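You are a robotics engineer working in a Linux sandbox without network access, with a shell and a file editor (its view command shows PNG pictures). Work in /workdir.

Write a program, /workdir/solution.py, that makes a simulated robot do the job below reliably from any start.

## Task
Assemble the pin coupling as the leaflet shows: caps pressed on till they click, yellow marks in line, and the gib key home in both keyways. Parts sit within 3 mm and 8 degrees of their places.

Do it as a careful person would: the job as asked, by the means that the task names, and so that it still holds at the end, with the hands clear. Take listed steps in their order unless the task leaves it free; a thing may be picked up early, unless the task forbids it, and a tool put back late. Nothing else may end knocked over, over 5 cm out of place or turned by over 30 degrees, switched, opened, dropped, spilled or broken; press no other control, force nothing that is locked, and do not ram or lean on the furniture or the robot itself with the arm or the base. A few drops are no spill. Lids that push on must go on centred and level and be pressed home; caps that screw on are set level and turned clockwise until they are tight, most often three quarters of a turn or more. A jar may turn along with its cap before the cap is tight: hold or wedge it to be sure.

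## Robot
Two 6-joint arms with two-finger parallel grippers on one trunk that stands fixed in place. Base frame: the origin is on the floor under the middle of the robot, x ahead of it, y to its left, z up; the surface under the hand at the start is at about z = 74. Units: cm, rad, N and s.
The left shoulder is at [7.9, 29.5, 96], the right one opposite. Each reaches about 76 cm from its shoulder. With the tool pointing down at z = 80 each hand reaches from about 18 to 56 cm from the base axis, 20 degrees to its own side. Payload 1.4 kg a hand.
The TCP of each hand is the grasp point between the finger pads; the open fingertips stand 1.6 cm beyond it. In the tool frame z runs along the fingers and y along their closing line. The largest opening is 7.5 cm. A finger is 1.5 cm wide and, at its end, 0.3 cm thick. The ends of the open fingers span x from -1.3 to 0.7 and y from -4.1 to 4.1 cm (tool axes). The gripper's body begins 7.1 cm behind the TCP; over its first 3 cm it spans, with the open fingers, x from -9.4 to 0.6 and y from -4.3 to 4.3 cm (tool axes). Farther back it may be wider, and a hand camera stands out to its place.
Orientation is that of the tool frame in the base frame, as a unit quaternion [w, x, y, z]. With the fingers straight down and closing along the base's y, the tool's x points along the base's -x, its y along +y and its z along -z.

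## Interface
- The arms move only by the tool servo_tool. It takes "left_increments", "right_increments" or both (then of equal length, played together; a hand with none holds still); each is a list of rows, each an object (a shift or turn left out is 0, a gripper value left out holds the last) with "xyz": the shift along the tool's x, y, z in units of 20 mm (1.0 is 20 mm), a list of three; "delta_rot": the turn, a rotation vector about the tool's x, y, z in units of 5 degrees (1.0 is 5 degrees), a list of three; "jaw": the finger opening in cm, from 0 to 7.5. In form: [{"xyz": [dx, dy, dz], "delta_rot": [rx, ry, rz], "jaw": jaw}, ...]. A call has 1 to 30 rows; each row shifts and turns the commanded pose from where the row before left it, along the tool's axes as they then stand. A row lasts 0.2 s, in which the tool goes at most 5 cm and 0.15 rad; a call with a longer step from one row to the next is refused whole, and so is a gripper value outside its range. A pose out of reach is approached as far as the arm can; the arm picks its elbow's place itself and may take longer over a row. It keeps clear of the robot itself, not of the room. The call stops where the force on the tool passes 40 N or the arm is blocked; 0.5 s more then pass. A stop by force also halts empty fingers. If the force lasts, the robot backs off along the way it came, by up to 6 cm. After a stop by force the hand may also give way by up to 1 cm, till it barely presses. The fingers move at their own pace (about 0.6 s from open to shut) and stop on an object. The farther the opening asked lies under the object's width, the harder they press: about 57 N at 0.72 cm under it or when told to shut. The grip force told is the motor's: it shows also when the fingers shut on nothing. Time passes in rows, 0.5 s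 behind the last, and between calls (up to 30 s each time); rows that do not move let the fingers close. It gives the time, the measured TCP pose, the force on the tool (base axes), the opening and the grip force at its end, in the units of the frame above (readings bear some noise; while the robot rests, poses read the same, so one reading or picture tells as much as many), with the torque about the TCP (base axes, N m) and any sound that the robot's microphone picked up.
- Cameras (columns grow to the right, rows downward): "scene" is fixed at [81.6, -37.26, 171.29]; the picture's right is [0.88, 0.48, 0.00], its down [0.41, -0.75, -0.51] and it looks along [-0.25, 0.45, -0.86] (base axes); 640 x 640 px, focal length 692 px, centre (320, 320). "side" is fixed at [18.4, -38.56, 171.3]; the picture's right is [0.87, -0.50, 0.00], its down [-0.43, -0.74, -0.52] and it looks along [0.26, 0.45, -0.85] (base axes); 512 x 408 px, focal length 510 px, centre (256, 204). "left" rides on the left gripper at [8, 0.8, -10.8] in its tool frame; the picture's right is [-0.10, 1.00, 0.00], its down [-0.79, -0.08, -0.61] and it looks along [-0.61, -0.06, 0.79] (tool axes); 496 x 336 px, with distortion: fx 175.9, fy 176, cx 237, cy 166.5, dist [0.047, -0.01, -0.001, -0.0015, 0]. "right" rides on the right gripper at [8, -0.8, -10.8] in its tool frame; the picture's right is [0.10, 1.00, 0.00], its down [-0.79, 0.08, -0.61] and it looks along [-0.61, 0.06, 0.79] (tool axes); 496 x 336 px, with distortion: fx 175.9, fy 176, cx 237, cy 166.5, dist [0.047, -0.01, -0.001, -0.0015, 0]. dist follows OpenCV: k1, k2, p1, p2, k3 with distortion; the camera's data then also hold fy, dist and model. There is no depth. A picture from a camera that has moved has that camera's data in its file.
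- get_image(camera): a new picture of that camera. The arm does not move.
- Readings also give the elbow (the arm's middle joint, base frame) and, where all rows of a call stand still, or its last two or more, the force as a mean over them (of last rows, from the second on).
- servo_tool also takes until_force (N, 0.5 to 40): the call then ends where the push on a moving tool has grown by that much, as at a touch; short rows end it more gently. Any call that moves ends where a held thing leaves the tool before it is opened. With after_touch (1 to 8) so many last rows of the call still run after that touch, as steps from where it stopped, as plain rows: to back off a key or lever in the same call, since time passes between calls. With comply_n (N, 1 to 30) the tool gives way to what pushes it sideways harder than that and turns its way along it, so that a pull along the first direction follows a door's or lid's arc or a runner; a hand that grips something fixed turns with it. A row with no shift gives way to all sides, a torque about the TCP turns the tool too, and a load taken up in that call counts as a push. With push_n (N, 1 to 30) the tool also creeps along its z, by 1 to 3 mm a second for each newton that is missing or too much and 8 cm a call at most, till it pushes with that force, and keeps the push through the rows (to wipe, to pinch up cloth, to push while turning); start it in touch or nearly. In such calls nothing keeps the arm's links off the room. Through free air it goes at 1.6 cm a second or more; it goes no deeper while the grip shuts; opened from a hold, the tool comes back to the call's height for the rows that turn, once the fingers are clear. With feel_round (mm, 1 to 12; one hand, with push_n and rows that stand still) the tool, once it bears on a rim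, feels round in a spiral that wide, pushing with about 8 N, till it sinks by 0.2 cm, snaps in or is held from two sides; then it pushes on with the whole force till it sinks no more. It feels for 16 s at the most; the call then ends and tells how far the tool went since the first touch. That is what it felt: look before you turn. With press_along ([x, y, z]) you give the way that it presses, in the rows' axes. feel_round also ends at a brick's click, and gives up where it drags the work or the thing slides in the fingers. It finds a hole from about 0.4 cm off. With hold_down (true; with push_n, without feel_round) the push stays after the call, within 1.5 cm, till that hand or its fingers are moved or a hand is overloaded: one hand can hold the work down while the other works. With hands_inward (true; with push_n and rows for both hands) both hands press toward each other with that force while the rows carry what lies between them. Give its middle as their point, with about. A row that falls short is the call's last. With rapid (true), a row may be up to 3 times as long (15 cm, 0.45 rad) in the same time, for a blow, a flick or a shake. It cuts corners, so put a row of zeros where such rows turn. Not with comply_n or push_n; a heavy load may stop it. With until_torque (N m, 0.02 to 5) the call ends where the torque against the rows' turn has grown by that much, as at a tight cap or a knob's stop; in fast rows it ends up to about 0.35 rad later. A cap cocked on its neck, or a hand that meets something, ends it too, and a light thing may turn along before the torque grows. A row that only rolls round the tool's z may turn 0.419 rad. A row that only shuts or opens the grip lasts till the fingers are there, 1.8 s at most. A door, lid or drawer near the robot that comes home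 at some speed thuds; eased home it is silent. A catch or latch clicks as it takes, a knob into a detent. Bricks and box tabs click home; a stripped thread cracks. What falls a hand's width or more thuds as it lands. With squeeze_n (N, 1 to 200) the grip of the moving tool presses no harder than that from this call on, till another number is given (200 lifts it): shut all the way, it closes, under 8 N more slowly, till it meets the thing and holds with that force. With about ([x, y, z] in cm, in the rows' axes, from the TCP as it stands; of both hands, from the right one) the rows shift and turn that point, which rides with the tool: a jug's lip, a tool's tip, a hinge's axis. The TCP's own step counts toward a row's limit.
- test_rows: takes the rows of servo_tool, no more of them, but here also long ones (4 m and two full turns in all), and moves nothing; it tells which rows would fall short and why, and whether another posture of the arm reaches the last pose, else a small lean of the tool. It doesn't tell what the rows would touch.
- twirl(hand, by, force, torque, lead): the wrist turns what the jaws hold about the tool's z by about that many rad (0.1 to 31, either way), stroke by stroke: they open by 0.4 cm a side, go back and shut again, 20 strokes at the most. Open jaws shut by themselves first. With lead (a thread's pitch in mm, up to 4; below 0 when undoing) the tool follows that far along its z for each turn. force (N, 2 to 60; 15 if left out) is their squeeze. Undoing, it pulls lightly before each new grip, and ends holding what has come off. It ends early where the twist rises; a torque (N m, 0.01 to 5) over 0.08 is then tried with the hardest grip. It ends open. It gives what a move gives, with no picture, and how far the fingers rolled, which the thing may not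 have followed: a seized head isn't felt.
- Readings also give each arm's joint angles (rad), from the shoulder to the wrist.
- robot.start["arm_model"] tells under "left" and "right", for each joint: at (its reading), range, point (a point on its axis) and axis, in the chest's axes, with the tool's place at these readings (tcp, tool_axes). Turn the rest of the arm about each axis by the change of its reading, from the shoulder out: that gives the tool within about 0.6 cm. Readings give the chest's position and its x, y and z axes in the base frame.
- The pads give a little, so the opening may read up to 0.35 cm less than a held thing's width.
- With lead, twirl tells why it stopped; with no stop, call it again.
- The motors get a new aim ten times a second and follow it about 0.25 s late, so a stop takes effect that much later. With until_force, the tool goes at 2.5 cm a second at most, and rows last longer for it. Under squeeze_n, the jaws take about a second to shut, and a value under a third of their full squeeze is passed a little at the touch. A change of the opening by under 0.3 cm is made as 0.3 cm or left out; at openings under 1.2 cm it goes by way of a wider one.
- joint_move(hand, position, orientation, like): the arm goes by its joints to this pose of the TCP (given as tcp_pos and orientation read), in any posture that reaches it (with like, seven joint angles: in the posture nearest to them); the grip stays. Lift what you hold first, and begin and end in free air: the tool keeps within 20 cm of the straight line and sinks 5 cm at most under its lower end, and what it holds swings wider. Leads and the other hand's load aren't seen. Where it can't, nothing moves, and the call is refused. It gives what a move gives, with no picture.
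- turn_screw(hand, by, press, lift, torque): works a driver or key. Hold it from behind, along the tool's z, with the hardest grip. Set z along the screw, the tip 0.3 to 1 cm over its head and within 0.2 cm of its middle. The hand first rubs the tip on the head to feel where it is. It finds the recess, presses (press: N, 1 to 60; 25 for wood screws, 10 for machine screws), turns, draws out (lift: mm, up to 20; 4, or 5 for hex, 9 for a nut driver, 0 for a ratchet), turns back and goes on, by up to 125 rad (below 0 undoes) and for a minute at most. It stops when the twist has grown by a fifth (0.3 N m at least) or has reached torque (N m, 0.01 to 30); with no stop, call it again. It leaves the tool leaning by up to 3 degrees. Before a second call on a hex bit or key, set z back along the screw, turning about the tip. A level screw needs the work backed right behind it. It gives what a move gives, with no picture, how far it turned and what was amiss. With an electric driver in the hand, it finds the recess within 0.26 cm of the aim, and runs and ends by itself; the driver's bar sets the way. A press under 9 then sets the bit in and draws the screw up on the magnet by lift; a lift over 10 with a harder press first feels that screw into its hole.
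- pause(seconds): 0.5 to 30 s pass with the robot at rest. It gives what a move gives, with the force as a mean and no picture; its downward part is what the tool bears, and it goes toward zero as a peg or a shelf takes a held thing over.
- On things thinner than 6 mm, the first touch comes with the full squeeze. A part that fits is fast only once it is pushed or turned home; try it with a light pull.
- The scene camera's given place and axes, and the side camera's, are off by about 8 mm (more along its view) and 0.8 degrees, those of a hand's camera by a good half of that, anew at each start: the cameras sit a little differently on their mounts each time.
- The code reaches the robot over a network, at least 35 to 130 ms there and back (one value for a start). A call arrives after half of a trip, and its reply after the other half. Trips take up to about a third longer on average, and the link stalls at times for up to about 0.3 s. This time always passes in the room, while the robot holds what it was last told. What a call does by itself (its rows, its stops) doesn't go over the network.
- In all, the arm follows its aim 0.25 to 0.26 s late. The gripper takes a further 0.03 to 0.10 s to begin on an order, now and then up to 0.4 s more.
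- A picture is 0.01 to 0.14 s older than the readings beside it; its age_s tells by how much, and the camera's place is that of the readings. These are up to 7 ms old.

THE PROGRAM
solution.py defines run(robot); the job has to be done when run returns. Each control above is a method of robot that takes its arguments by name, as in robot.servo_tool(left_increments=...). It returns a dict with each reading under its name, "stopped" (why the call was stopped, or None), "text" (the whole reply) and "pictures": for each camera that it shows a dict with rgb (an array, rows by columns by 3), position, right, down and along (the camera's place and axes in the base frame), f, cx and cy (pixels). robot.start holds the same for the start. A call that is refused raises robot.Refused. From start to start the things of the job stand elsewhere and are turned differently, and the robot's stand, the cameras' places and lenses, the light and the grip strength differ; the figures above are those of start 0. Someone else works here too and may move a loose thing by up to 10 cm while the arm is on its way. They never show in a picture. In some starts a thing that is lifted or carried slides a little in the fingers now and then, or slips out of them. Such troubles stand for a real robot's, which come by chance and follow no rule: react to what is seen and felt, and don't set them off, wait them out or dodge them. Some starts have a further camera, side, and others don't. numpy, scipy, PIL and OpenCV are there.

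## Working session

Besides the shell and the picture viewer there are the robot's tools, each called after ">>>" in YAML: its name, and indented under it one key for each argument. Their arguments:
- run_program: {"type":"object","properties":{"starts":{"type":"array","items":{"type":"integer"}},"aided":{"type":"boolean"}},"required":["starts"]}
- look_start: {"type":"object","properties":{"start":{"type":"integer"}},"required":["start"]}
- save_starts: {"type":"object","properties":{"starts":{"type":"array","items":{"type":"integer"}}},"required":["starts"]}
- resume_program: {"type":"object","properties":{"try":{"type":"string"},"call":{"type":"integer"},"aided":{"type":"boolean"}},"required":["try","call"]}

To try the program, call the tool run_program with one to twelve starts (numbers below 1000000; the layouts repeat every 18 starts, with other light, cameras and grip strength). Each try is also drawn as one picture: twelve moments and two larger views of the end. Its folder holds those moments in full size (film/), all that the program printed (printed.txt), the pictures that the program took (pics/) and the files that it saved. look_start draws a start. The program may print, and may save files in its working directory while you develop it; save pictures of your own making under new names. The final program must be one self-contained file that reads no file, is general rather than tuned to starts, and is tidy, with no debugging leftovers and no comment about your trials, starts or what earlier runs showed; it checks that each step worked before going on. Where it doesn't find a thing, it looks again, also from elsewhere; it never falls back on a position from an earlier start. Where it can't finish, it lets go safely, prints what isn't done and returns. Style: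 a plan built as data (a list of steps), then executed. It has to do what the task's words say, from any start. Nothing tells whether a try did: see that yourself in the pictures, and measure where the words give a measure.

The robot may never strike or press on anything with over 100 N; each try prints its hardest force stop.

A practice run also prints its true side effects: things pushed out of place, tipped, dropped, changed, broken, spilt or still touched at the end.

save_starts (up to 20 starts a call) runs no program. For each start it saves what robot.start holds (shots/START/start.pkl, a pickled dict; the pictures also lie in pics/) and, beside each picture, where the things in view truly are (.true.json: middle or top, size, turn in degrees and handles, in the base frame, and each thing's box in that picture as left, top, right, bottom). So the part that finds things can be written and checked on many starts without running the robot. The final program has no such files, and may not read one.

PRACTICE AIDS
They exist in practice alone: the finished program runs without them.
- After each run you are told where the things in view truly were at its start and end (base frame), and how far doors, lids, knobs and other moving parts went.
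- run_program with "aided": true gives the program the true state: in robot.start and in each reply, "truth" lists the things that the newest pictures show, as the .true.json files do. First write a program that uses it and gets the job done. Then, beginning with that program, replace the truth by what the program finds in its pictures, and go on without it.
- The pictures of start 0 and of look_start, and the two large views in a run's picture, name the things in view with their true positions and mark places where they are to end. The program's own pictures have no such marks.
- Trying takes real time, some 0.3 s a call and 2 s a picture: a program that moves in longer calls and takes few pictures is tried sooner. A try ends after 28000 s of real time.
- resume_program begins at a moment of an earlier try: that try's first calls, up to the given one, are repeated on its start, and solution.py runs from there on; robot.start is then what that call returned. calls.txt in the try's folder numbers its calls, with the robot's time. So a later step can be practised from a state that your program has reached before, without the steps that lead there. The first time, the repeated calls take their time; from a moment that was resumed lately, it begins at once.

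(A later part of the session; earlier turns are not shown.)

```bash
cd /workdir && cat p/88_work.py p/90_plan.py
```

```text
# ---------------------------------------------------------------- taking parts and putting them in

LINED_UP = 0.1        # how far beside its seat a part may stand before it is pushed in
HOME = 0.25           # and how far from its place when it is in
PRESS_FORCE = 12.0
TRIES = 16


def centred(hold, grip):
    """A part's pose in the tool frame once the pads have squared and centred it."""
    R = turn(np.cross(grip[:3, 2], unit(grip[:3, 2] * (Y if hold.endwise else 1 - Y)))) @ grip[:3, :3]
    if hold in KEY.holds:
        face = R[:, abs(R[1]).argmax()]
        R = turn(np.cross(face, np.sign(face[1]) * Y)) @ R
    return pose(carry(grip, hold.pinch) * (1, 0, 1) - R @ hold.pinch, R)


def offset(thing, seat):
    """Where a part's foot stands in a seat's frame."""
    return carry(inv(seat.T), thing.T[:3, 3])


def turn_in(thing, seat):
    return azimuth((inv(seat.T) @ thing.T)[:3, 0])


def has_caught(thing, seat):
    return is_upright(thing.T) and -0.8 < offset(thing, seat)[2] < seat.bite and norm(offset(thing, seat)[:2]) < 0.9


def is_aligned(thing, seat):
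    return not thing.kind.keyed or abs(turn_in(thing, seat)) < rad(6)


class Worker:
    def __init__(self, robot):
        self.scene = Scene(robot)
        self.motion = Motion(robot, self.scene)
        self.lookout = Lookout(self.scene, self.motion)
        self.attempt = None     # the hand at work and the pose that it is to go to

    # ---- taking

    def reach_for(self, thing, stance):
        """Brings the open fingers round a part, looking at it on the way."""
        hand, motion = stance.hand, self.motion

        def tool(height=0.0):
            return steadied(hand, shifted(stance.tool(thing.T), height * Z), Z)

        self.attempt = hand, tool()
        motion.travel(hand, hover_of(hand, tool(), stance.lift), tool(), max(stance.opening, stance.grip.hold.width + 2))
        self.lookout.confirm(hand, thing, 0.6 if is_upright(thing.T) else 0.25)
        motion.line(hand, hover_of(hand, tool(), stance.lift - 0.6), jaw=stance.opening)
        self.lookout.confirm(hand, thing)
        motion.lower(hand, tool(0.3), TOUCH_FORCE + 6, step=0.5)
        for share in (1.0, 0.8, 0.7, 0.7):
            self.scene.look(hand.name, thing)
            miss = (tool() - hand.T)[:3, 3]
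            if norm(miss[:2]) < 0.2 and abs(miss[2]) < 0.12:
                break
            motion.line(hand, shifted(tool(), (share - 1) * miss), until_force=TOUCH_FORCE + 6)
        if not thing.depth and 0 < fingertips(tool()) - carry(thing.T, thing.kind.shape.corners)[:, 2].min() < 0.2:
            motion.lower(hand, tool(-0.8), TOUCH_FORCE - 2, step=0.15)
        return norm((hand.T - tool())[:3, 3]) < 0.6

    def grasp(self, thing, stance):
        hand, hold, kind = stance.hand, stance.grip.hold, thing.kind
        if self.reach_for(thing, stance):
            hand.idle = hand.force
            self.motion.jaw(hand, 0, squeeze_n=kind.squeeze)
        if not -kind.give < hand.width - hold.width < 0.12:
            self.motion.jaw(hand, stance.opening)
            self.motion.rise(hand, 1.0, stance.lift)
            thing.checked = False
            if thing.depth:
                self.scene.lose(thing)
            raise Trouble(f"the fingers missed the {kind.name}")
        thing.rebase(stance.variant)
        slip = (0.08, 1.5) if is_upright(thing.T) else (0.15, 4.0)
        spin = 0.5 + deg(math.sqrt(thing.doubt(hand)[5, 5])) * (kind is not KEY)
        thing.reset(centred(hold, inv(hand.T) @ thing.T), spread_of(0.02, 0.02, 0.02, 0.3, 0.3, spin), hand)
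        hand.held, hand.hold, thing.state = thing, hold, "held"
        hand.allow_slip(*slip, 0.05 + 0.05 * hold.width)

    # ---- putting in

    def observe(self, hand, seat, thing):
        """Looks at a part and its seat with the hand's own camera and, at a seat with a rim, with the other's."""
        if hand.held:
            hand.allow_slip(0.015, 0.3)
        stack = [seat.parent] + self.scene.on(seat.parent) * (seat.parent.kind is PIN) if seat.parent else []
        return [self.scene.look(watcher.name, *stack, thing) for watcher in [hand] + [self.motion.other(hand)] * bool(seat.rims)]

    def line_up(self, hand, seat, tool, rim):
        """Comes down to just over a rim, looking after each step."""
        for height in [1.0] * bool(norm(offset(hand.held, seat)[:2]) > 0.4) + [0.55, 0.5, 0.45]:
            self.motion.line(hand, tool(rim + height), until_force=TOUCH_FORCE + 6)
            self.observe(hand, seat, hand.held)
            if height < 1 and norm(offset(hand.held, seat)[:2]) < LINED_UP:
                break

    def push(self, hand, seat, force, **options):
        self.motion.press(hand, force, seat.T[:3, 2], **options)
        hand.allow_slip(0.05, 1)
        self.observe(hand, seat, hand.held)

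    def insert(self, hand, seat, tool, feel):
        """Lowers the held part into a seat, feeling round on a rim if asked to. Returns whether it has caught."""
        thing, last_rim = hand.held, min(seat.rims, default=0.0)
        for rim in seat.rims:
            self.line_up(hand, seat, tool, rim)
        hand.idle = hand.force
        if seat.parent in self.scene.all(BASE, PIN, UPPER):
            self.scene.begun = [(thing.kind, seat)]
        for force in (TOUCH_FORCE, TOUCH_FORCE + 5):
            self.motion.lower(hand, tool(-1.0), force, up=seat.over(1)[:3, 3] - seat.T[:3, 3])
            hand.allow_slip(0.05, 1)
            self.observe(hand, seat, thing)
            height = (thing.T - seat.T)[2, 3]
            if height < max(seat.bite, HOME) or abs(height - last_rim) < 0.15:
                break
        if seat.rims and not has_caught(thing, seat) and (feel or height < last_rim - 0.15):
            self.push(hand, seat, PRESS_FORCE, feel_round=3)
        return has_caught(thing, seat) or not seat.rims

    def press_home(self, hand, seat):
        clicks, force = self.motion.clicks, max(seat.force, PRESS_FORCE)
        for more in (0, 5) if seat.force or (seat.rims and offset(hand.held, seat)[2] > HOME / 2) else ():
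            self.push(hand, seat, force + more)
            if self.motion.clicks > clicks if seat.clicks else offset(hand.held, seat)[2] < HOME / 2:
                break

    def stance_at(self, hand, seat):
        """How a hand can have its part in a seat or, failing that, deep enough to let go of it."""
        grip, most = Grip(hand.hold, hand.held.local), seat.bite - 0.1 if seat.rims else 1.0
        for care, short in [(care, 0.0) for care in CARES] + [(CARES[-1], most / 2), (CARES[-1], most)]:
            stance = Planner(self.scene, hand.held, care).put(hand, grip, seat, short)
            if stance:
                return stance
        raise Trouble(f"no room to put the {hand.held.kind.name} in as it is held")

    def put(self, hand, seat):
        """Takes the held part to a seat and leaves it there."""
        thing, motion, pushes = hand.held, self.motion, 0

        def tool(height):
            return steadied(hand, seat.over(height) @ stance.variant @ inv(thing.local), thing.local[:3, 3])

        for _ in range(5):
            stance = self.stance_at(hand, seat)
            self.attempt = hand, tool(0)
            motion.travel(hand, hover_of(hand, tool(0), stance.lift), tool(0))
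            if seat.rims:
                self.lookout.watch(hand, tool(min(seat.rims)), tool(0))
            self.observe(hand, seat, thing)
            if norm(twist_of(inv(stance.grip.local) @ thing.local) * (1, 1, 1, 3, 3, 0)) > 0.5:
                continue
            if self.insert(hand, seat, tool, feel=pushes > 0):
                self.press_home(hand, seat)
                return self.let_go(hand, seat, stance)
            height, pushes = offset(thing, seat)[2], pushes + 1
            motion.rise(hand, seat.depth + 0.4 - height, max(stance.lift - height, 1.0))
            hand.allow_slip(0.05, 1, 0.1)
            if pushes == 2:
                self.scene.shunned.append(self.attempt)
            elif pushes > 2:
                break
        raise Trouble(f"the {thing.kind.name} doesn't go in")

    def let_go(self, hand, seat, stance):
        """Opens the fingers, lifts them clear and looks whether the part has stayed."""
        thing, place = hand.held, seat.turned(turn_in(hand.held, seat))
        if seat.lean:
            self.motion.line(hand, place.leant(0.85).over(0.15) @ inv(thing.local), partly=True, until_force=TOUCH_FORCE + 6)
        hand.held, thing.state = None, "loose"
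        self.settle(thing, place.leant())
        if seat.parent in self.scene.all(*RACKS):
            seat.parent.loosen(level_spread(seat.parent.T, 0.1, 0.5, 0, 0))
        if seat.parent in self.scene.all(PIN):
            seat.parent.loosen(spread_of(0.01, 0.01, 0, PIN.wobble, PIN.wobble, 0))
        self.motion.jaw(hand, stance.opening)
        self.motion.rise(hand, 1.0, stance.lift)
        thing.checked = is_upright(place.T)
        if thing.checked and not self.has_stayed(hand, thing, place):
            self.scene.lose(thing)
            raise Trouble(f"the {thing.kind.name} hasn't stayed in its place")
        if thing.checked and thing.kind is SHAFT:
            self.lookout.find_keyway(thing)

    def settle(self, thing, place):
        """Takes a part to be at rest in a place."""
        room = deg(place.lean) / 6
        spread = level_spread(place.T, 0.03 * (1 + room) if place.rims else 0.3, 2 + room, thing.kind.wobble + room, 0.12)
        thing.reset(place.local, spread, place.parent)
        thing.depth = place.depth

    def has_stayed(self, hand, thing, place):
        """Whether a part shows in its place from two sides."""
        own, *others = views = self.observe(hand, place, thing)
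        merit = self.judge(views, thing, place)
        if merit > CLEAR_MERIT and all(Search(self.scene, [view], thing).worth()[0] > GOOD_MERIT for view in others):
            return True
        for viewer in islice(self.lookout.circle(thing, thing.middle, azimuth(thing.middle - own.eye)), 2):
            merit = self.judge([self.scene.look(viewer.name, thing)], thing, place)
            if merit > CLEAR_MERIT:
                break
        return merit > DOUBTFUL_MERIT

    def judge(self, views, thing, place):
        """How well some pictures bear out a part in its place, or else leaning, higher up or turned; it is taken to be there."""
        search = Search(self.scene, views, thing)
        merit = search.worth()[0]
        others = place.leanings() + (place.heights() if merit < SURE_MERIT else [])
        others += [place.turned(quarter * math.pi / 2) for quarter in (1, 2, 3) if thing.kind.mark]
        rival, other = search.best_of(thing.kind, others)
        if rival > max(merit + 0.15, CLEAR_MERIT):
            self.settle(thing, other)
            return rival
        return merit

    def set_down(self, hand):
        """Stands or lays the held part where there is room for it."""
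        planner, grip = Planner(self.scene, hand.held), Grip(hand.hold, hand.held.local)
        on_table = [place for place in planner.stands(anyhow=True) if not place.rims]
        for places, short in ((planner.stands(), 0.0), (planner.beds(), 0.0), (on_table + planner.beds(), 1.0)):
            for place in places:
                stance = planner.put(hand, grip, place, short)
                if stance and self.scene.failures(hand, stance.tool(place.T)) < 0.5:
                    return self.put(hand, place)
        raise GiveUp(f"no place for the {hand.held.kind.name}")

    # ---- whole steps

    def choose(self, kind, seat):
        """A loose part of a kind and its route to a seat. One that lies goes first, while there is most room."""
        scene = self.scene
        for thing in [thing for thing in scene.all(kind) if thing.state == "loose" and not thing.checked]:
            self.lookout.inspect(thing)

        def rank(choice):
            care, thing = choice
            return scene.doubts(thing), care == CARES[-1], is_upright(thing.T), -care, norm(thing.middle - seat.T[:3, 3])

        for care, thing in sorted(product(CARES, [thing for thing in scene.all(kind) if thing.state == "loose"]), key=rank):
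            if not thing.turn_known and is_upright(thing.T):
                self.lookout.find_keyway(thing)
            route = Planner(self.scene, thing, care).route(seat)
            if route.pick:
                return thing, route
        return None, None

    def bring(self, thing, route):
        stance = route.pick
        self.grasp(thing, stance)
        self.motion.rise(stance.hand, thing.depth + 0.4, thing.depth + 2, thing.T[:3, 2] if thing.depth else Z)
        self.scene.look(stance.hand.name, thing)
        self.put(stance.hand, route.seat)

    def press_again(self, thing, seat):
        """Grips a part that has caught in its seat anew and presses it on."""
        planner = Planner(self.scene, thing, 0.5)
        stance = next((pick for pick in planner.picks(thing.T, thing.depth) if planner.put(pick.hand, pick.grip, seat)), None)
        if not stance:
            raise Trouble(f"no room to press the {thing.kind.name} on")
        self.grasp(thing, stance)
        self.press_home(stance.hand, replace(seat, force=max(seat.force, PRESS_FORCE)))
        self.let_go(stance.hand, seat, replace(stance, lift=max(stance.lift, seat.depth + 1.2)))

    def free_hands(self):
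        for hand in self.scene.hands.values():
            if hand.held:
                self.set_down(hand)

    def fit_part(self, kind, seat):
        """Brings a part of a kind home in a seat and returns it."""
        clicks, presses, swings = self.motion.clicks, 0, [0.0, 0.5, -0.5]
        self.scene.shunned, self.scene.begun, self.scene.empty = [], [], []
        for _ in range(TRIES):
            try:
                self.attempt = None
                self.free_hands()
                self.lookout.seek_lost()
                thing = next((thing for thing in self.scene.all(kind) if has_caught(thing, seat)), None)
                if thing and not thing.turn_known:
                    self.lookout.find_keyway(thing)
                if thing and is_aligned(thing, seat):
                    if norm(offset(thing, seat)) < HOME and (not seat.clicks or self.motion.clicks > clicks or presses > 1):
                        thing.state = "seated"
                        thing.attach(seat.parent)
                        return thing
                    presses += 1
                    self.press_again(thing, seat)
                    continue
                thing, route = self.choose(kind, seat)
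                if thing and (self.scene.doubts(thing) + len(swings) < 5 or not swings):
                    self.bring(thing, route)
                elif swings:
                    self.lookout.survey(swings.pop(0))
                else:
                    raise GiveUp(f"no {kind.name} can be found or reached")
            except (Trouble, ArithmeticError, ValueError, cv2.error) as trouble:
                print(trouble)
                self.scene.shunned += [self.attempt] * bool(self.attempt)
        raise GiveUp(f"the {kind.name} could not be put in")

    def stand_down(self):
        """Lets go of what is held, over the table if there is no better place, and draws both hands back."""
        for action in (self.free_hands, self.free_hands, self.lay_down, self.motion.park_both):
            try:
                action()
            except (Trouble, GiveUp) as trouble:
                print(trouble)

    def lay_down(self):
        for hand in self.scene.hands.values():
            if hand.held:
                self.motion.lower(hand, shifted(hand.T, (TABLE - fingertips(hand.T)) * Z), TOUCH_FORCE, step=0.5)
                self.scene.forget(hand.held)
                hand.held = None
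                self.motion.jaw(hand, hand.width + 1.5)
                self.motion.rise(hand, 4.0, 6.0)


# ---------------------------------------------------------------- the plan

@dataclass
class Step:
    name: str
    kind: Kind
    on: str          # the step whose part carries it
    at: tuple        # its place in that part's frame
    rims: tuple      # the rest is as in Seat
    bite: float
    force: float = 0.0
    clicks: bool = False


PINS = list(enumerate(sorted(PIN_PLACES), 1))
PLAN = [
    Step("centring piece", CENTRING, "lower half", (0, 0, FLANGE_TOP - 0.6), (0.6,), 0.35),
    *[Step(f"pin {i}", PIN, "lower half", (*at, FLANGE_TOP - 1.3), (1.3,), 1.0) for i, at in PINS],
    *[Step(f"washer {i}", WASHER, f"pin {i}", (0, 0, 1.8), (2.7,), 1.7) for i, _ in PINS],
    *[Step(f"buffer {i}", BUFFER, f"pin {i}", (0, 0, 2.2), (2.3,), 1.9, 20) for i, _ in PINS],
    *[Step(f"cap {i}", CAP, f"pin {i}", (0, 0, 3.9), (0.6,), 0.45, 25, clicks=True) for i, _ in PINS],
    Step("upper half", UPPER, "lower half", (0, 0, FLANGE_TOP + 1.0), (2.75, 1.5), 1.2),
    Step("shaft", SHAFT, "upper half", (0, 0, 0.6), (2.8,), 2.4),
    Step("gib key", KEY, "upper half", (0, 1.02, HUB_TOP - 2.5), (5.9, 2.5), 2.1, 20),
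]


def find_base(worker):
    worker.lookout.first_look()
    for swing in (0.0, 0.5, -0.5):
        worker.lookout.survey(swing)
        if worker.scene.all(BASE):
            return worker.scene.all(BASE)[0]
    raise GiveUp("the lower half can't be found")


def carry_out(worker, step, done):
    seat = Seat(done[step.on], pose(step.at), step.rims, step.bite, step.force, step.clicks)
    done[step.name] = worker.fit_part(step.kind, seat)


def run(robot):
    worker, done = Worker(robot), {}
    try:
        done["lower half"] = find_base(worker)
        for step in PLAN:
            carry_out(worker, step, done)
    except GiveUp as reason:
        print(reason)
    finally:
        worker.stand_down()
        left = [step.name for step in PLAN if step.name not in done]
        print("Not done: " + ", ".join(left) if left else "The coupling is assembled.")
```

```bash
cd /workdir && cat p/76_grips.py dev/lay.py
```

```text
# ---------------------------------------------------------------- choosing grips

TILTS = np.radians([-32, -25, -15, -5, 5, 15, 25, 33, 40, 46, 51, 55, 58, 62])
SPINS = [spun(rad(angle)) for angle in range(0, 360, 15)]
KEY_SPINS = [spun(rad(angle)) for angle in range(-45, 46, 15)]     # closing fingers turn the key in a round hole
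ASKEW = np.radians([0, 22, -22])                                   # and a part that lies
MARGINS = {0.7: 0.0, 0.45: 0.3, 0.25: 1.0}     # room between an open finger and the part, and its cost
REGRIP_COST, RETRY_COST = 4.0, 3.0
TIPPED = 29     # degrees from which a squat part falls back to rest


@dataclass(eq=False)
class Grip:
    hold: Hold
    local: np.ndarray     # the part's pose in the tool frame


@dataclass(eq=False)
class Stance:
    """How a hand stands to a part that it takes or puts down."""
    cost: float
    hand: Hand
    grip: Grip
    variant: np.ndarray   # a turn of the part that makes no difference to the job
    opening: float
    lift: float           # how much higher the part and the open fingers are free

    def tool(self, P):
        return P @ self.variant @ inv(self.grip.local)


@dataclass
class Route:
    """A grip for a part and the seat that it takes the part to, with the cost of the whole way."""
    cost: float = math.inf
    pick: Stance = None
    seat: Seat = None


def pad_point(tilt, rise):
    """The point of a pad that is to meet a part, that high over the pad's lowest corner."""
    ahead, _, up = attitude(0, tilt)
    outline = np.array([(PAD_NEAR, 0, -4), (PAD_NEAR, 0, PAD_END), (PAD_FAR, 0, PAD_END), (pad_far_edge(-4), 0, -4)])
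    u, h = outline @ ahead, outline @ up
    k = h.argmin()
    near, far = np.interp(h[k] + rise, h[k::-1], u[k::-1]), np.interp(h[k] + rise, h[k:], u[k:])
    return up * (h[k] + rise) + ahead * min((near + far) / 2, near + 0.6)


def pinching(point, heading, tilt, rise):
    R = attitude(heading, tilt)
    return pose(point - R @ pad_point(tilt, rise), R)


def fingertips(T):
    """The height of the fingers' lowest corner."""
    return carry(T, [(PAD_NEAR, 0, PAD_END), (PAD_FAR, 0, PAD_END)])[:, 2].min()


def variants_of(kind):
    return [pose()] if kind.keyed else SPINS


def is_sound(kind, grip):
    """Whether the fingers meet the part with their pads alone."""
    return kind.shape.distance(carry(inv(grip.local), hand_points(grip.hold.width + 0.2))).min() > 0.02


@lru_cache(maxsize=20)
def upright_grips(kind):
    grips = [Grip(hold, inv(pinching(hold.pinch, rad(heading), tilt, hold.rise)))
             for hold in kind.holds for heading in hold.headings for tilt in TILTS]
    return [grip for grip in grips if is_sound(kind, grip)]


def lying_grips(kind, P):
    """The grips for a part that doesn't stand, each with the end of it that is to come up."""
    ground, grips = carry(P, kind.shape.corners)[:, 2].min(), []
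    ends = [pose()] + [pose(2 * kind.shape.middle[2] * Z, turn(math.pi * Y))] * kind.two_way
    headings = azimuth(P[:3, 2]) + np.radians([0, 180] if P[2, 2] > -0.9 else np.arange(0, 360, 30))
    for hold in [hold for hold in kind.holds if hold.lying and (abs(P[2, 2]) < 0.3 or not hold.endwise)]:
        for V in ends[:1 if hold.pinch[2] == kind.shape.middle[2] else 2]:
            point = carry(P @ V, hold.pinch)
            rises = {min(rise, point[2] - ground - 0.14) for rise in (0.65, 0.4)}
            variants = [inv(P) @ pose(point) @ spun(angle) @ pose(-point) @ P @ V for angle in ASKEW[:1 if hold.endwise else 3]]
            grips += [(Grip(hold, inv(pinching(point, heading + hold.endwise * math.pi / 2, tilt, rise)) @ P @ V), variants)
                      for heading, tilt, rise in product(headings, TILTS, rises)]
    return [(grip, variants) for grip, variants in grips if is_sound(kind, grip)]


def hover_of(hand, T, height):
    """The pose that high over a tool's pose, drawn back along the fingers' gap as far as it has to be."""
    behind = unit(np.cross(Z, T[:3, 1]))
    hovers = [shifted(T, height * Z + back * behind) for back in (0, 1, 2.5, 4)]
    return next((hover for hover in hovers if hand.leeway_at(angles_of(hand.side, hover)) > 0.02), hovers[0])


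def awkwardness(hand, T, depth, least):
    """What speaks against a tool pose from which the hand also has to rise by depth."""
    q = angles_of(hand.side, T)
    spare = hand.leeway_at(q)
    if spare > least:
        spare = min(spare, hand.leeway_at(angles_of(hand.side, shifted(T, (depth + 0.4) * Z))))
    if spare <= least:
        return math.inf
    return 0.12 / (spare + 0.02) + ((tilt_of(T) - rad(15)) / rad(35)) ** 2 + 0.1 * q[5] ** 2


class Planner:
    """Finds how to bring one part to a seat: at once, or by way of places where it is gripped anew."""

    def __init__(self, scene, thing, care=1.0):
        self.scene, self.thing, self.kind, self.room = scene, thing, thing.kind, Room(scene, thing, care)
        self.least_leeway = 0.02 * care

    def stance(self, hand, grip, P, variants, depth):
        """The best way to have the part at P in that grip, or None."""
        best, tools = None, P @ np.array(variants) @ inv(grip.local)
        clear = (tools[:, 2, :3] @ hand_points(grip.hold.width).T + tools[:, 2, 3:]).min(1) > TABLE
        tools, variants = tools[clear], list(compress(variants, clear))
        wider = [2.2 * abs(V[1, 0]) * (self.kind is KEY) + 1.8 * norm(V[:2, 2]) for V in variants]
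        costs = [awkwardness(hand, T, depth, self.least_leeway) + grip.hold.cost + more * (1 if is_upright(P) else 4) + RETRY_COST * self.scene.failures(hand, T)
                 for T, more in zip(tools, wider)]
        for i in np.argsort(costs):
            if costs[i] >= (best.cost if best else math.inf):
                break
            lift = max(depth, carry(P, self.kind.shape.corners)[:, 2].max() - fingertips(tools[i])) + 1.2
            hover = hover_of(hand, tools[i], lift)
            for margin, cost in MARGINS.items() if hand.leeway_at(angles_of(hand.side, hover)) > self.least_leeway else ():
                opening = grip.hold.width + 2 * margin + wider[i]
                gap = self.room.hand_gap(tools[i], opening)
                if gap > 0 and all(self.room.hand_gap(T, opening) > 0 for T in (hover, (hover + tools[i]) / 2)):
                    cost += costs[i] + 4 * max(0.25 - gap, 0)
                    if not best or cost < best.cost:
                        best = Stance(cost, hand, grip, variants[i], opening, lift)
                    break
        return best

    def picks(self, P, depth, variants=None):
        """The ways to take the part from a pose, the best first."""
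        if is_upright(P):
            grips = [(grip, variants or variants_of(self.kind)) for grip in upright_grips(self.kind)]
        else:
            grips = lying_grips(self.kind, P)
        stances = [self.stance(hand, grip, P, variants, depth) for hand in self.scene.hands.values() for grip, variants in grips]
        return sorted(filter(None, stances), key=lambda stance: stance.cost)

    def put(self, hand, grip, seat, short=0.0):
        """The best way to have the part in a seat, or that much short of it."""
        stance = self.stance(hand, grip, seat.over(short), variants_of(self.kind), max(seat.depth - short, 0))
        if stance and seat.lean:
            leant = self.stance(hand, grip, seat.leant().over(short), [stance.variant], 0)
            return leant and replace(leant, cost=(leant.cost + stance.cost) / 2, lift=max(leant.lift, stance.lift))
        return stance and replace(stance, lift=stance.lift + short)

    def leg(self, picks, seat, limit=math.inf):
        """The best route to a seat with one of some grips; it has no grip if none costs less than the limit."""
        best = Route()
        for pick in picks:
            if pick.cost >= min(best.cost, limit):
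                break
            put = self.put(pick.hand, pick.grip, seat)
            if put and pick.cost + put.cost < min(best.cost, limit):
                best = Route(pick.cost + put.cost, pick, seat)
        return best

    @cached_property
    def free_spots(self):
        """Points on the table with room for the part, those that both hands reach best first."""
        around = disc(max(self.kind.shape.radius + 2, 4), 0.5)
        around, spots = np.c_[around, np.full(len(around), 0.7)], []
        grid = [np.array([x, y, TABLE]) for x in range(24, 62, 2) for y in range(-40, 41, 2)]
        for p in sorted(grid, key=lambda p: sum((norm(p - root_of(side)) - 42) ** 2 for side in SIDES.values())):
            if (len(spots) < 12 and all(norm(p - q) > 7 for q in spots)
                    and (norm(self.scene.bare - p, axis=1) < 4).sum() > 40 and self.room.gap(p + around, 0.0) > 0.1):
                spots.append(p)
        return spots

    def stands(self, anyhow=False):
        """Places where the part can stand for a while, the safest first."""
        places = sockets_for(self.scene, self.kind, self.thing)
        if 0 in self.kind.rests or anyhow:
            places += [Seat(None, pose(p)) for p in self.free_spots]
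        return [replace(seat, local=seat.local @ V) for seat in places for V in (SPINS[::2] if self.kind.keyed else [pose()])]

    def on_table(self, tilts, spots):
        return [Seat(None, resting(self.kind, p, rad(tilt), rad(yaw), TABLE)) for p in spots for tilt in tilts for yaw in range(0, 360, 30)]

    def beds(self):
        """Places where it can lie, or from which it falls on its side."""
        tilts = [tilt for tilt in self.kind.rests if 0 < abs(tilt) < 180] + [90 + TIPPED] * (180 in self.kind.rests)
        return self.on_table(tilts, self.free_spots)

    def by_stand(self, picks, seat, best):
        """The best route to a seat by way of a stand, unless another one is better."""
        lasts = self.picks(seat.T, seat.depth)[:40]
        for stand in self.stands():
            extra = REGRIP_COST + 4 * (self.kind is PIN and not stand.rims)
            second = self.leg(lasts, replace(stand.leant(), lean=0), best.cost - extra - picks[0].cost)
            first = self.leg(picks[:40], stand, best.cost - extra - second.cost) if second.pick else Route()
            if first.pick:
                best = replace(first, cost=first.cost + second.cost + extra)
        return best

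    def to_stand(self, picks):
        """A route that brings a lying part to stand, if need be after laying it down elsewhere."""
        stands = self.stands() + self.on_table([TIPPED] * self.kind.squat, self.free_spots[:3])
        best = Route()
        for stand in stands:
            best = min(best, self.leg(picks, stand, best.cost), key=lambda route: route.cost)
        firsts = () if best.pick else sorted((self.leg(picks[:30], bed) for bed in self.beds()), key=lambda route: route.cost)
        for first in [route for route in firsts[:20] if route.pick]:
            seconds = self.picks(first.seat.T, 0.0)
            if any(self.leg(seconds, stand).pick for stand in stands):
                return first
        return best

    def route(self, seat):
        thing, best = self.thing, Route()
        picks = self.picks(thing.T, thing.depth, KEY_SPINS if self.kind is KEY and thing.depth < 2 else None)
        if picks and thing.turn_known:
            best = self.leg(picks, seat)
            if best.cost > REGRIP_COST + 2:
                best = self.by_stand(picks, seat, best)
        return self.to_stand(picks) if picks and not best.pick and not is_upright(thing.T) else best
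# Practice exercise: lay a part on its side at a random place, forget it, and let the normal step find and fit it.
PLAN = [s for s in PLAN if s.name in ("centring piece", "pin 1", "pin 2", "washer 1", "buffer 1", "cap 1", "washer 2", "buffer 2", "cap 2", "upper half", "shaft", "gib key")]
LAYS = {"centring piece": [(70,)], "pin 1": [(55,)], "pin 2": [(55,)], "buffer 1": [(68,)], "cap 1": [(68,)], "cap 2": [(68,), (148,)], "shaft": [(60,)], "gib key": [(55, -55)]}
def _lay(worker, kind, tilts, seat):
    S = worker.scene
    rng = np.random.default_rng(int(abs(S.robot.start["left_tcp_pos"][0]) * 1000) + len(S.things) + DEV["robot"].n)
    worker.lookout.seek_lost()
    loose = sorted([t for t in S.all(kind) if t.state == "loose"], key=lambda t: (is_upright(t.T), norm(t.middle - seat[:3, 3])))
    if not loose or (not is_upright(loose[0].T) and tilts[0] < 100): return
    thing = loose[0]
    if not thing.checked: worker.lookout.inspect(thing); return _lay(worker, kind, tilts, seat)
    planner = Planner(S, thing); picks = planner.picks(thing.T, thing.depth, KEY_SPINS if kind is KEY else None)
    for _ in range(150):
        p = thing.middle + (seat[:3, 3] - thing.middle) * rng.uniform(.1, .9) + np.r_[rng.normal(0, 5, 2), 0]
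        T = resting(kind, p, rad(rng.choice(tilts)), rng.uniform(0, 6.3), TABLE)
        if Search(S, [], thing).gaps(carry(T, kind.shape.skin)).min() > 0.8 and 24 < p[0] < 66:
            route = planner.leg(picks[:60], Seat(None, T))
            if route.pick:
                log("LAY", kind.name, p, "axis", T[:3, 2])
                worker.bring(thing, route)
                S.lose(thing)
                log("LAID")
                return
    log("NOLAY")
_carry3 = carry_out
def carry_out(worker, step, done):
    if step.on in done and step.name not in done:
        for tilts in LAYS.get(step.name, ()):
            try: _lay(worker, step.kind, tilts, done[step.on].T)
            except Exception as e:
                if type(e).__name__ == "End": raise
                log("LAYFAIL", repr(e) if isinstance(e, (Trouble, GiveUp)) else traceback.format_exc())
    _carry3(worker, step, done)
```

```bash
cd /workdir && cat cap.py t71.py t70.py t86.py; sed -n 1,200p off.py
```

```text
"cap.py RUN step a b : replay from that step's saved state; dump scene and views of every search between calls a and b"
import sys,glob,pickle,rp,io
def dumper(ns,f):
    shared=dict(ns['_SHARED']); shared.update({n:ns[n] for n in ('View','Fit','Shape','Hull','Drum','Outline')})
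    ids={id(v):k for k,v in shared.items()}; ids[id(ns['DEV']['robot'])]='robot'
    p=pickle.Pickler(f); p.persistent_id=lambda o: ids.get(id(o)); return p
def from_step(run,step,upto=10**9,src=None):
    path=glob.glob(f'runs/{run}/state_*_{step}.pkl')[0]; n=int(path.split('state_')[1].split('_')[0])
    ns=rp.replay('runs/'+run,upto,src=src); rob=ns['ROBOT']; ns['DEV']['robot']=rob
    for _ in range(n): pickle.load(rob.f)
    rob.n=n; worker,done=ns['load_state'](open(path,'rb'))
    def go():
        try:
            names=[s.name.replace(' ','') for s in ns['PLAN']]
            for s in ns['PLAN'][names.index(step):]: ns['carry_out'](worker,s,done)
        except rp.End: pass
    return ns,worker,go
if __name__=='__main__':
    run,step,a,b=sys.argv[1],sys.argv[2],int(sys.argv[3]),int(sys.argv[4])
    ns,worker,go=from_step(run,step,b); f0=ns['Search'].find_all
    def hook(s):
        n=ns['ROBOT'].n
        if n>=a:
            with open(f'v/search_{run}_{n}.pkl','wb') as f: dumper(ns,f).dump((s.scene,s.views))
            print('saved',n,len(s.views))
        f0(s)
    ns['Search'].find_all=hook; go()
"t71 PKL... : find_all on a dumped search; show tumbled candidates"
from off import *
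V='-v' in sys.argv; ims=[]; tags=[]
def d(kind,T): return f"{carry(T,kind.shape.middle)} tilt {deg(angle_between(T[:3,2],Z)):.0f} yaw {deg(azimuth(T[:3,2])):.0f}"
tb=Search.anyhow; ft=Search.fitted; fl=Volume.fill; last={}
def hook(s,view,kind,uv,up):
    last.clear(); last['on']=1; t=time.time(); rr=tb(s,view,kind,uv,up); r=max(rr+[NOTHING],key=first); rows=last.get('rows',[]); 
    if V and rows and r[0]>.75 and r[2][2,2]<.99:
        print('  spot',s.views.index(view),kind.name,'%.1fs'%(time.time()-t),'-> %.2f'%r[0])
        for row in sorted(rows,key=lambda s:-float(s.split()[-3])-float(s.split()[-5])+float(s.split()[-1]))[:4]: print('     ',row)
    last.clear(); return rr
def fill(s,m,R,*a):
    r=fl(s,m,R,*a)
    if len(m)==1: last[R.tobytes()]=max(r[0],last.get(R.tobytes(),-9))
    return r
def fitted(s,kind,T,*a):
    r=ft(s,kind,T,*a)
    if last: last.setdefault('rows',[]).append(f"{d(kind,T)} fill {last.get(T[None,:3,:3].tobytes(),9):.2f} merit {r[0]:.2f} rar {rarity(kind,T):.2f}")
    return r
Search.anyhow,Search.fitted,Volume.fill=hook,fitted,fill
for path in sys.argv[1:]:
    if path[0]=='-': continue
    S,views=load_pk(path); S.empty=[]; S.upset='search_' in path
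    for t in S.things: t.checked=True
    t0=time.time(); Search(S,views).find_all(); print(path,'%.0fs'%(time.time()-t0),'lacks',[k.name for k in S.lacks(PARTS)])
    for t in S.things:
        if not t.checked and t.kind.holds:
            print('  =>',t.kind.name,d(t.kind,t.T),'%.2f'%t.merit)
            for v in sorted([v for v in views if v.shows(v.pixels(t.middle))],key=lambda v:-v.scale(t.middle))[:4]:
                ims.append(draw(v,[(t.kind.shape,t.T)],160,around(v,t.middle,t.kind.shape.radius+1.2),blockers=S.placed())); tags.append(path[-10:-4])
if ims: sheet(ims,'v/a.png',8,tags)
"dump first survey's scene+views: v/first_RUN.pkl"
import sys,rp,cap
from off import source
for run in sys.argv[1:]:
    ns=rp.replay('runs/'+run,10**9,src=source(['rec','log'])); rob=ns['ROBOT']; ns['DEV']['robot']=rob
    w=ns['Worker'](rob)
    def hook(s):
        with open(f'v/first_{run}.pkl','wb') as f: cap.dumper(ns,f).dump((s.scene,s.views))
        raise rp.End()
    ns['Search'].find_all=hook
    try: ns['find_base'](w)
    except rp.End: pass
"crops round a true thing in the pictures of a call range"
from t82 import *
ims=[]
for spec in sys.argv[2:]:
    run,a,b=spec.split(':'); S=[s for s in snaps('runs/015_start'+run) if int(a)<=s['n']<=int(b)]
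    tr=[t for s in S for t in s['truth'] or [] if t['name'].startswith(sys.argv[1])][-1]; up=[t for _,_,r in load('runs/015_start'+run)[::-1] for t in (r.get('truth') or []) if t['name'].startswith('upper')][0]
    c=[]
    for s in S:
        bT=[t for t in s['things'] if t['kind']=='lower half'][0]['T']; p=carry(bT@inv(pose(np.r_[np.round(up['centre'][:2]),74.],turn(math.pi*Z))),tr['centre']); v=view_of(s)
        if v.shows(v.pixels(p)): c.append((v.scale(p),crop(s,p,4,200,False)))
    ims+=[x[1] for x in sorted(c,key=lambda x:-x[0])[:6]]
cv2.imwrite('v/a.png',np.vstack([np.hstack([cv2.resize(np.array(x),(200,200)) for x in ims[i:i+6]]) for i in range(0,len(ims)-5,6)])[...,::-1])
import sys,pickle,json,time
sys.path.insert(0,'/workdir')
from build import source
from tools import sheet
exec(compile(source(),'solution.py','exec'))
open('/workdir/v/solution.py','w').write(source())
np.set_printoptions(precision=2,suppress=True,linewidth=200)
def draw(view,placed,S=2,box=None,flip=False,blockers=None,colour=(0,255,0)):
    im=(255*(view.rgb/255.)**0.7).astype(np.uint8)
    x0,y0,x1,y1=box or (0,0,*view.size)
    x0,y0=max(int(x0),0),max(int(y0),0)
    im=np.ascontiguousarray(im[y0:int(y1),x0:int(x1)])
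    if S>20: S=S/max(im.shape[:2])
    im=cv2.resize(im,None,fx=S,fy=S,interpolation=cv2.INTER_CUBIC)
    for sh,T in placed:
        if not(sh.rims or sh.lines): continue
        l=view.outline(sh,T,view.before(sh,T,[x for x in (blockers or placed) if x[0] is not sh or not np.allclose(x[1],T)]),max(1.0,5/S))
        for u in l.uv: cv2.circle(im,tuple((((u-[x0,y0]+0.5)*S-0.5)*16).astype(int).tolist()),10,colour,-1,cv2.LINE_AA,4)
    return im[::-1,::-1] if flip else im
def around(view,p,r):
    u=view.pixels(np.array(p,float)); k=view.scale(np.array(p,float))*r
    return (u[0]-k,u[1]-k,u[0]+k,u[1]+k)
class R: pass
NAMES={'drive pin':PIN,'brass pin washer':WASHER,'rubber buffer':BUFFER,'keywayed shaft':SHAFT,'gib key':KEY,'centring piece':CENTRING,'upper coupling half':UPPER}
def truth_of(i):
    out=[]
    for c in ('scene','side','left','right'):
        try: T=json.load(open(f'/workdir/shots/{i}/pics/000_{c}.true.json'))['things']
        except FileNotFoundError: continue
        for t in T:
            if not any(o['name']==t['name'] and o['centre']==t['centre'] for o in out): out.append(t)
    return out
def report(S,truth):
    txt=[];worst=0
    pairs=[(min(S.all(NAMES.get(t['name'],CAP)),key=lambda x:norm(x.middle-t['centre'])).middle,t['centre']) for t in truth if S.all(NAMES.get(t['name'],CAP))]
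    pairs=np.array([p for p in pairs if norm(p[0]-p[1])<3]); M=np.eye(4)
    if len(pairs)>2:
        for _ in range(3):
            a,b=pairs[:,0,:2],pairs[:,1,:2]; w=1/(0.1+norm(carry(M,pairs[:,0])[:,:2]-b,axis=1)**2); ca,cb=w@a/w.sum(),w@b/w.sum()
            an=math.atan2(w@((a-ca)[:,0]*(b-cb)[:,1]-(a-ca)[:,1]*(b-cb)[:,0]),w@((a-ca)*(b-cb)).sum(1))
            M=pose(np.r_[cb,0])@pose(R=turn(an*Z))@pose(-np.r_[ca,0])
    truth=[{**t,'centre':carry(inv(M),t['centre']).round(2),'yaw':t['yaw']-deg(azimuth(M[:3,0]))} for t in truth]
    for t in truth:
        k=NAMES.get(t['name'],CAP); c=[x for x in S.all(k)]
        if not c: txt.append(f"no {k.name}"); continue
        x=min(c,key=lambda x:norm(x.middle-t['centre'])); d=norm(x.middle-t['centre']); tilt=deg(angle_between(x.T[:3,2],Z))
        if d>1.2: txt.append(f"miss {k.name} {t['centre']} tilt {t['tilt']}"); continue
        worst=max(worst,d)
        if abs(tilt-t['tilt'])>8 and not(k.two_way and abs(180-tilt-t['tilt'])<8): txt.append(f"tilt {k.name} {tilt:.0f} vs {t['tilt']}")
        if k in(UPPER,KEY) or (k is SHAFT and x.turn_known):
            e=deg(wrap(azimuth(x.T[:3,1])-rad(t['yaw'])))
            if abs(e)>4: txt.append(f"yaw {k.name} {e:.0f}")
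    lack={k.name:k.count-len(S.all(k)) for k in FIXTURES+PARTS+(LEAFLET,) if len(S.all(k))!=k.count}
    return f"worst {worst:.2f} lack {lack} {txt} low {[(t.kind.name,round(float(t.merit),2)) for t in S.things if t.merit<1.3]}"
def load(path):
    out=[]
    with open(path+'/rec.pkl','rb') as f:
        while True:
            try: name,kw,r=pickle.load(f)
            except (EOFError,pickle.UnpicklingError): return out
            out.append((name,kw,r))
def unpack(r):
    r=dict(r)
    if r.get('pictures'): r['pictures']={c:{**p,'rgb':cv2.imdecode(p['rgb'],cv2.IMREAD_COLOR)} for c,p in r['pictures'].items()}
    return r
class Fake:
    "kinematic stand-in: rows are followed exactly; pictures are the start's"
    class Refused(Exception): pass
    def __init__(s,start):
        s.start=start; s.r={k:v for k,v in start.items() if k!='pictures'}; s.T={}
        for n in SIDES:
            w,x,y,z=start[n+'_orientation']; s.T[n]=pose(start[n+'_tcp_pos'],Rotation.from_quat([x,y,z,w]).as_matrix())
    def get_image(s,camera): return {'pictures':{camera:s.start['pictures'][camera]}}
    def servo_tool(s,**kw):
        for n in SIDES:
            for row in kw.get(n+'_increments',[]):
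                d=np.r_[np.array(row.get('xyz',[0,0,0]))*2,np.radians(np.array(row.get('delta_rot',[0,0,0]))*5)]
                assert norm(d[:3])<5 and norm(d[3:])<.15,d
                s.T[n]=s.T[n]@twist(d); s.r['clock']+=.2
                if 'jaw' in row: s.r[n+'_grip_width']=row['jaw']
            x,y,z,w=Rotation.from_matrix(s.T[n][:3,:3]).as_quat(); s.r[n+'_orientation']=[w,x,y,z]; s.r[n+'_tcp_pos']=s.T[n][:3,3].tolist()
        s.r['clock']+=.5
        return dict(s.r)
KINDS={k.name:k for k in FIXTURES+PARTS+(LEAFLET,)}
def snaps(path):
    import os
    if os.path.exists(path+'/snap.pkl'): return pickle.load(open(path+'/snap.pkl','rb'))
    rec,out=load(path),[]
    with open(path+'/meta.pkl','rb') as f:
        while True:
            try: s=pickle.load(f)
            except (EOFError,pickle.UnpicklingError): return out
            r=rec[s['n']][2]; out.append({**s,'picture':r['pictures'][s['camera']],'truth':r.get('truth')})
def view_of(s):
    f=R(); f.T=s['T']; v=View({**s['picture'],'rgb':cv2.imdecode(s['picture']['rgb'],cv2.IMREAD_COLOR)},f); v.table_colour=s['colour']
    v.placed=[(KINDS[t['kind']].shape,t['T']) for t in s['things']]
    v.hands=[(gripper(round(h['width'],2)),h['T']) for h in s['hands'].values()]
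    return v
def crop(s,p=None,r=3,S=320,outline=True):
    v=view_of(s)
    if p is None: p=[carry(t['T'],KINDS[t['kind']].shape.middle) for t in s['things'] if t['wanted']][-1]
    return draw(v,v.placed+v.hands if outline else [],S,around(v,p,r),flip=s['camera'] in SIDES)
def load_pk(path):
    sh={f"{k.name}{i}":x for k in FIXTURES+PARTS+(LEAFLET,) for i,x in enumerate((k,*k.holds))}
    p=pickle.Unpickler(open(path,'rb')); p.persistent_load=lambda k: None if k=='robot' else sh[k] if k in sh else globals()[k]
    return p.load()
```

```bash
cd /workdir && for s in 90 92 99 93 95 98 100 103 105 91; do echo == $s; grep -n -E "LAY gib|LAID|STEP gib|STEP shaft|FAILED" runs/015_start$s/log.txt | tail -4 | cut -c1-160; done; ls runs/015_start90 | head -30; du -sh runs; df -h . | tail -1
```

```text
== 90
439:[853 1228s] LAY gib key [54.95 26.5  77.51] axis [-0.32  0.76  0.57]
449:[871 1250s] LAID
450:[871 1250s] STEP gib key
462:[976 1502s] FAILED gib key no gib key can be found or reached
== 92
523:[996 1386s] LAY gib key [43.39  2.82 78.26] axis [-0.55  0.6   0.57]
533:[1015 1417s] LAID
534:[1015 1417s] STEP gib key
557:[1121 1654s] FAILED gib key no gib key can be found or reached
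== 99
404:[873 1252s] LAY gib key [55.68 18.51 77.96] axis [-0.8   0.18  0.57]
414:[892 1275s] LAID
415:[892 1275s] STEP gib key
520:[1150 2115s] FAILED gib key the gib key could not be put in
== 93
492:[1079 1454s] LAY gib key [54.11 -3.3  77.03] axis [-0.53  0.63  0.57]
502:[1097 1479s] LAID
503:[1097 1479s] STEP gib key
508:[1192 1646s] FAILED gib key no gib key can be found or reached
== 95
374:[806 1172s] LAY gib key [45.66  8.12 77.94] axis [0.66 0.48 0.57]
384:[823 1223s] LAID
385:[823 1223s] STEP gib key
398:[905 1402s] FAILED gib key no gib key can be found or reached
== 98
403:[765 1105s] LAY gib key [44.97 -2.62 77.49] axis [0.48 0.67 0.57]
414:[783 1132s] LAID
415:[783 1132s] STEP gib key
427:[867 1304s] FAILED gib key no gib key can be found or reached
== 100
473:[977 1519s] LAY gib key [51.93  9.66 79.31] axis [-0.05  0.82  0.57]
483:[997 1541s] LAID
484:[997 1541s] STEP gib key
612:[1253 2358s] FAILED gib key the gib key could not be put in
== 103
374:[777 1091s] LAY gib key [60.74 13.95 79.3 ] axis [-0.37  0.73  0.57]
384:[796 1114s] LAID
385:[796 1114s] STEP gib key
439:[1002 1661s] FAILED gib key no gib key can be found or reached
== 105
410:[884 1237s] LAY gib key [60.33  4.47 78.93] axis [-0.34  0.74  0.57]
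420:[902 1265s] LAID
421:[902 1265s] STEP gib key
502:[1174 2061s] FAILED gib key no gib key can be found or reached
== 91
351:[679 999s] LAY gib key [50.8  13.35 78.27] axis [-0.58 -0.58  0.57]
361:[697 1030s] LAID
362:[697 1030s] STEP gib key
363:[708 1050s] FAILED gib key Traceback (most recent call last):
calls.txt
film
film.png
log.txt
meta.pkl
pics
printed.txt
rec.pkl
solution.py
state_154_pin1.pkl
state_236_pin2.pkl
state_281_washer1.pkl
state_324_washer2.pkl
state_365_buffer1.pkl
state_455_buffer2.pkl
state_45_centringpiece.pkl
state_529_cap1.pkl
state_617_cap2.pkl
state_689_upperhalf.pkl
state_779_shaft.pkl
state_871_gibkey.pkl
15G	runs
/dev/vda        252G   17G   65G  20% /
```

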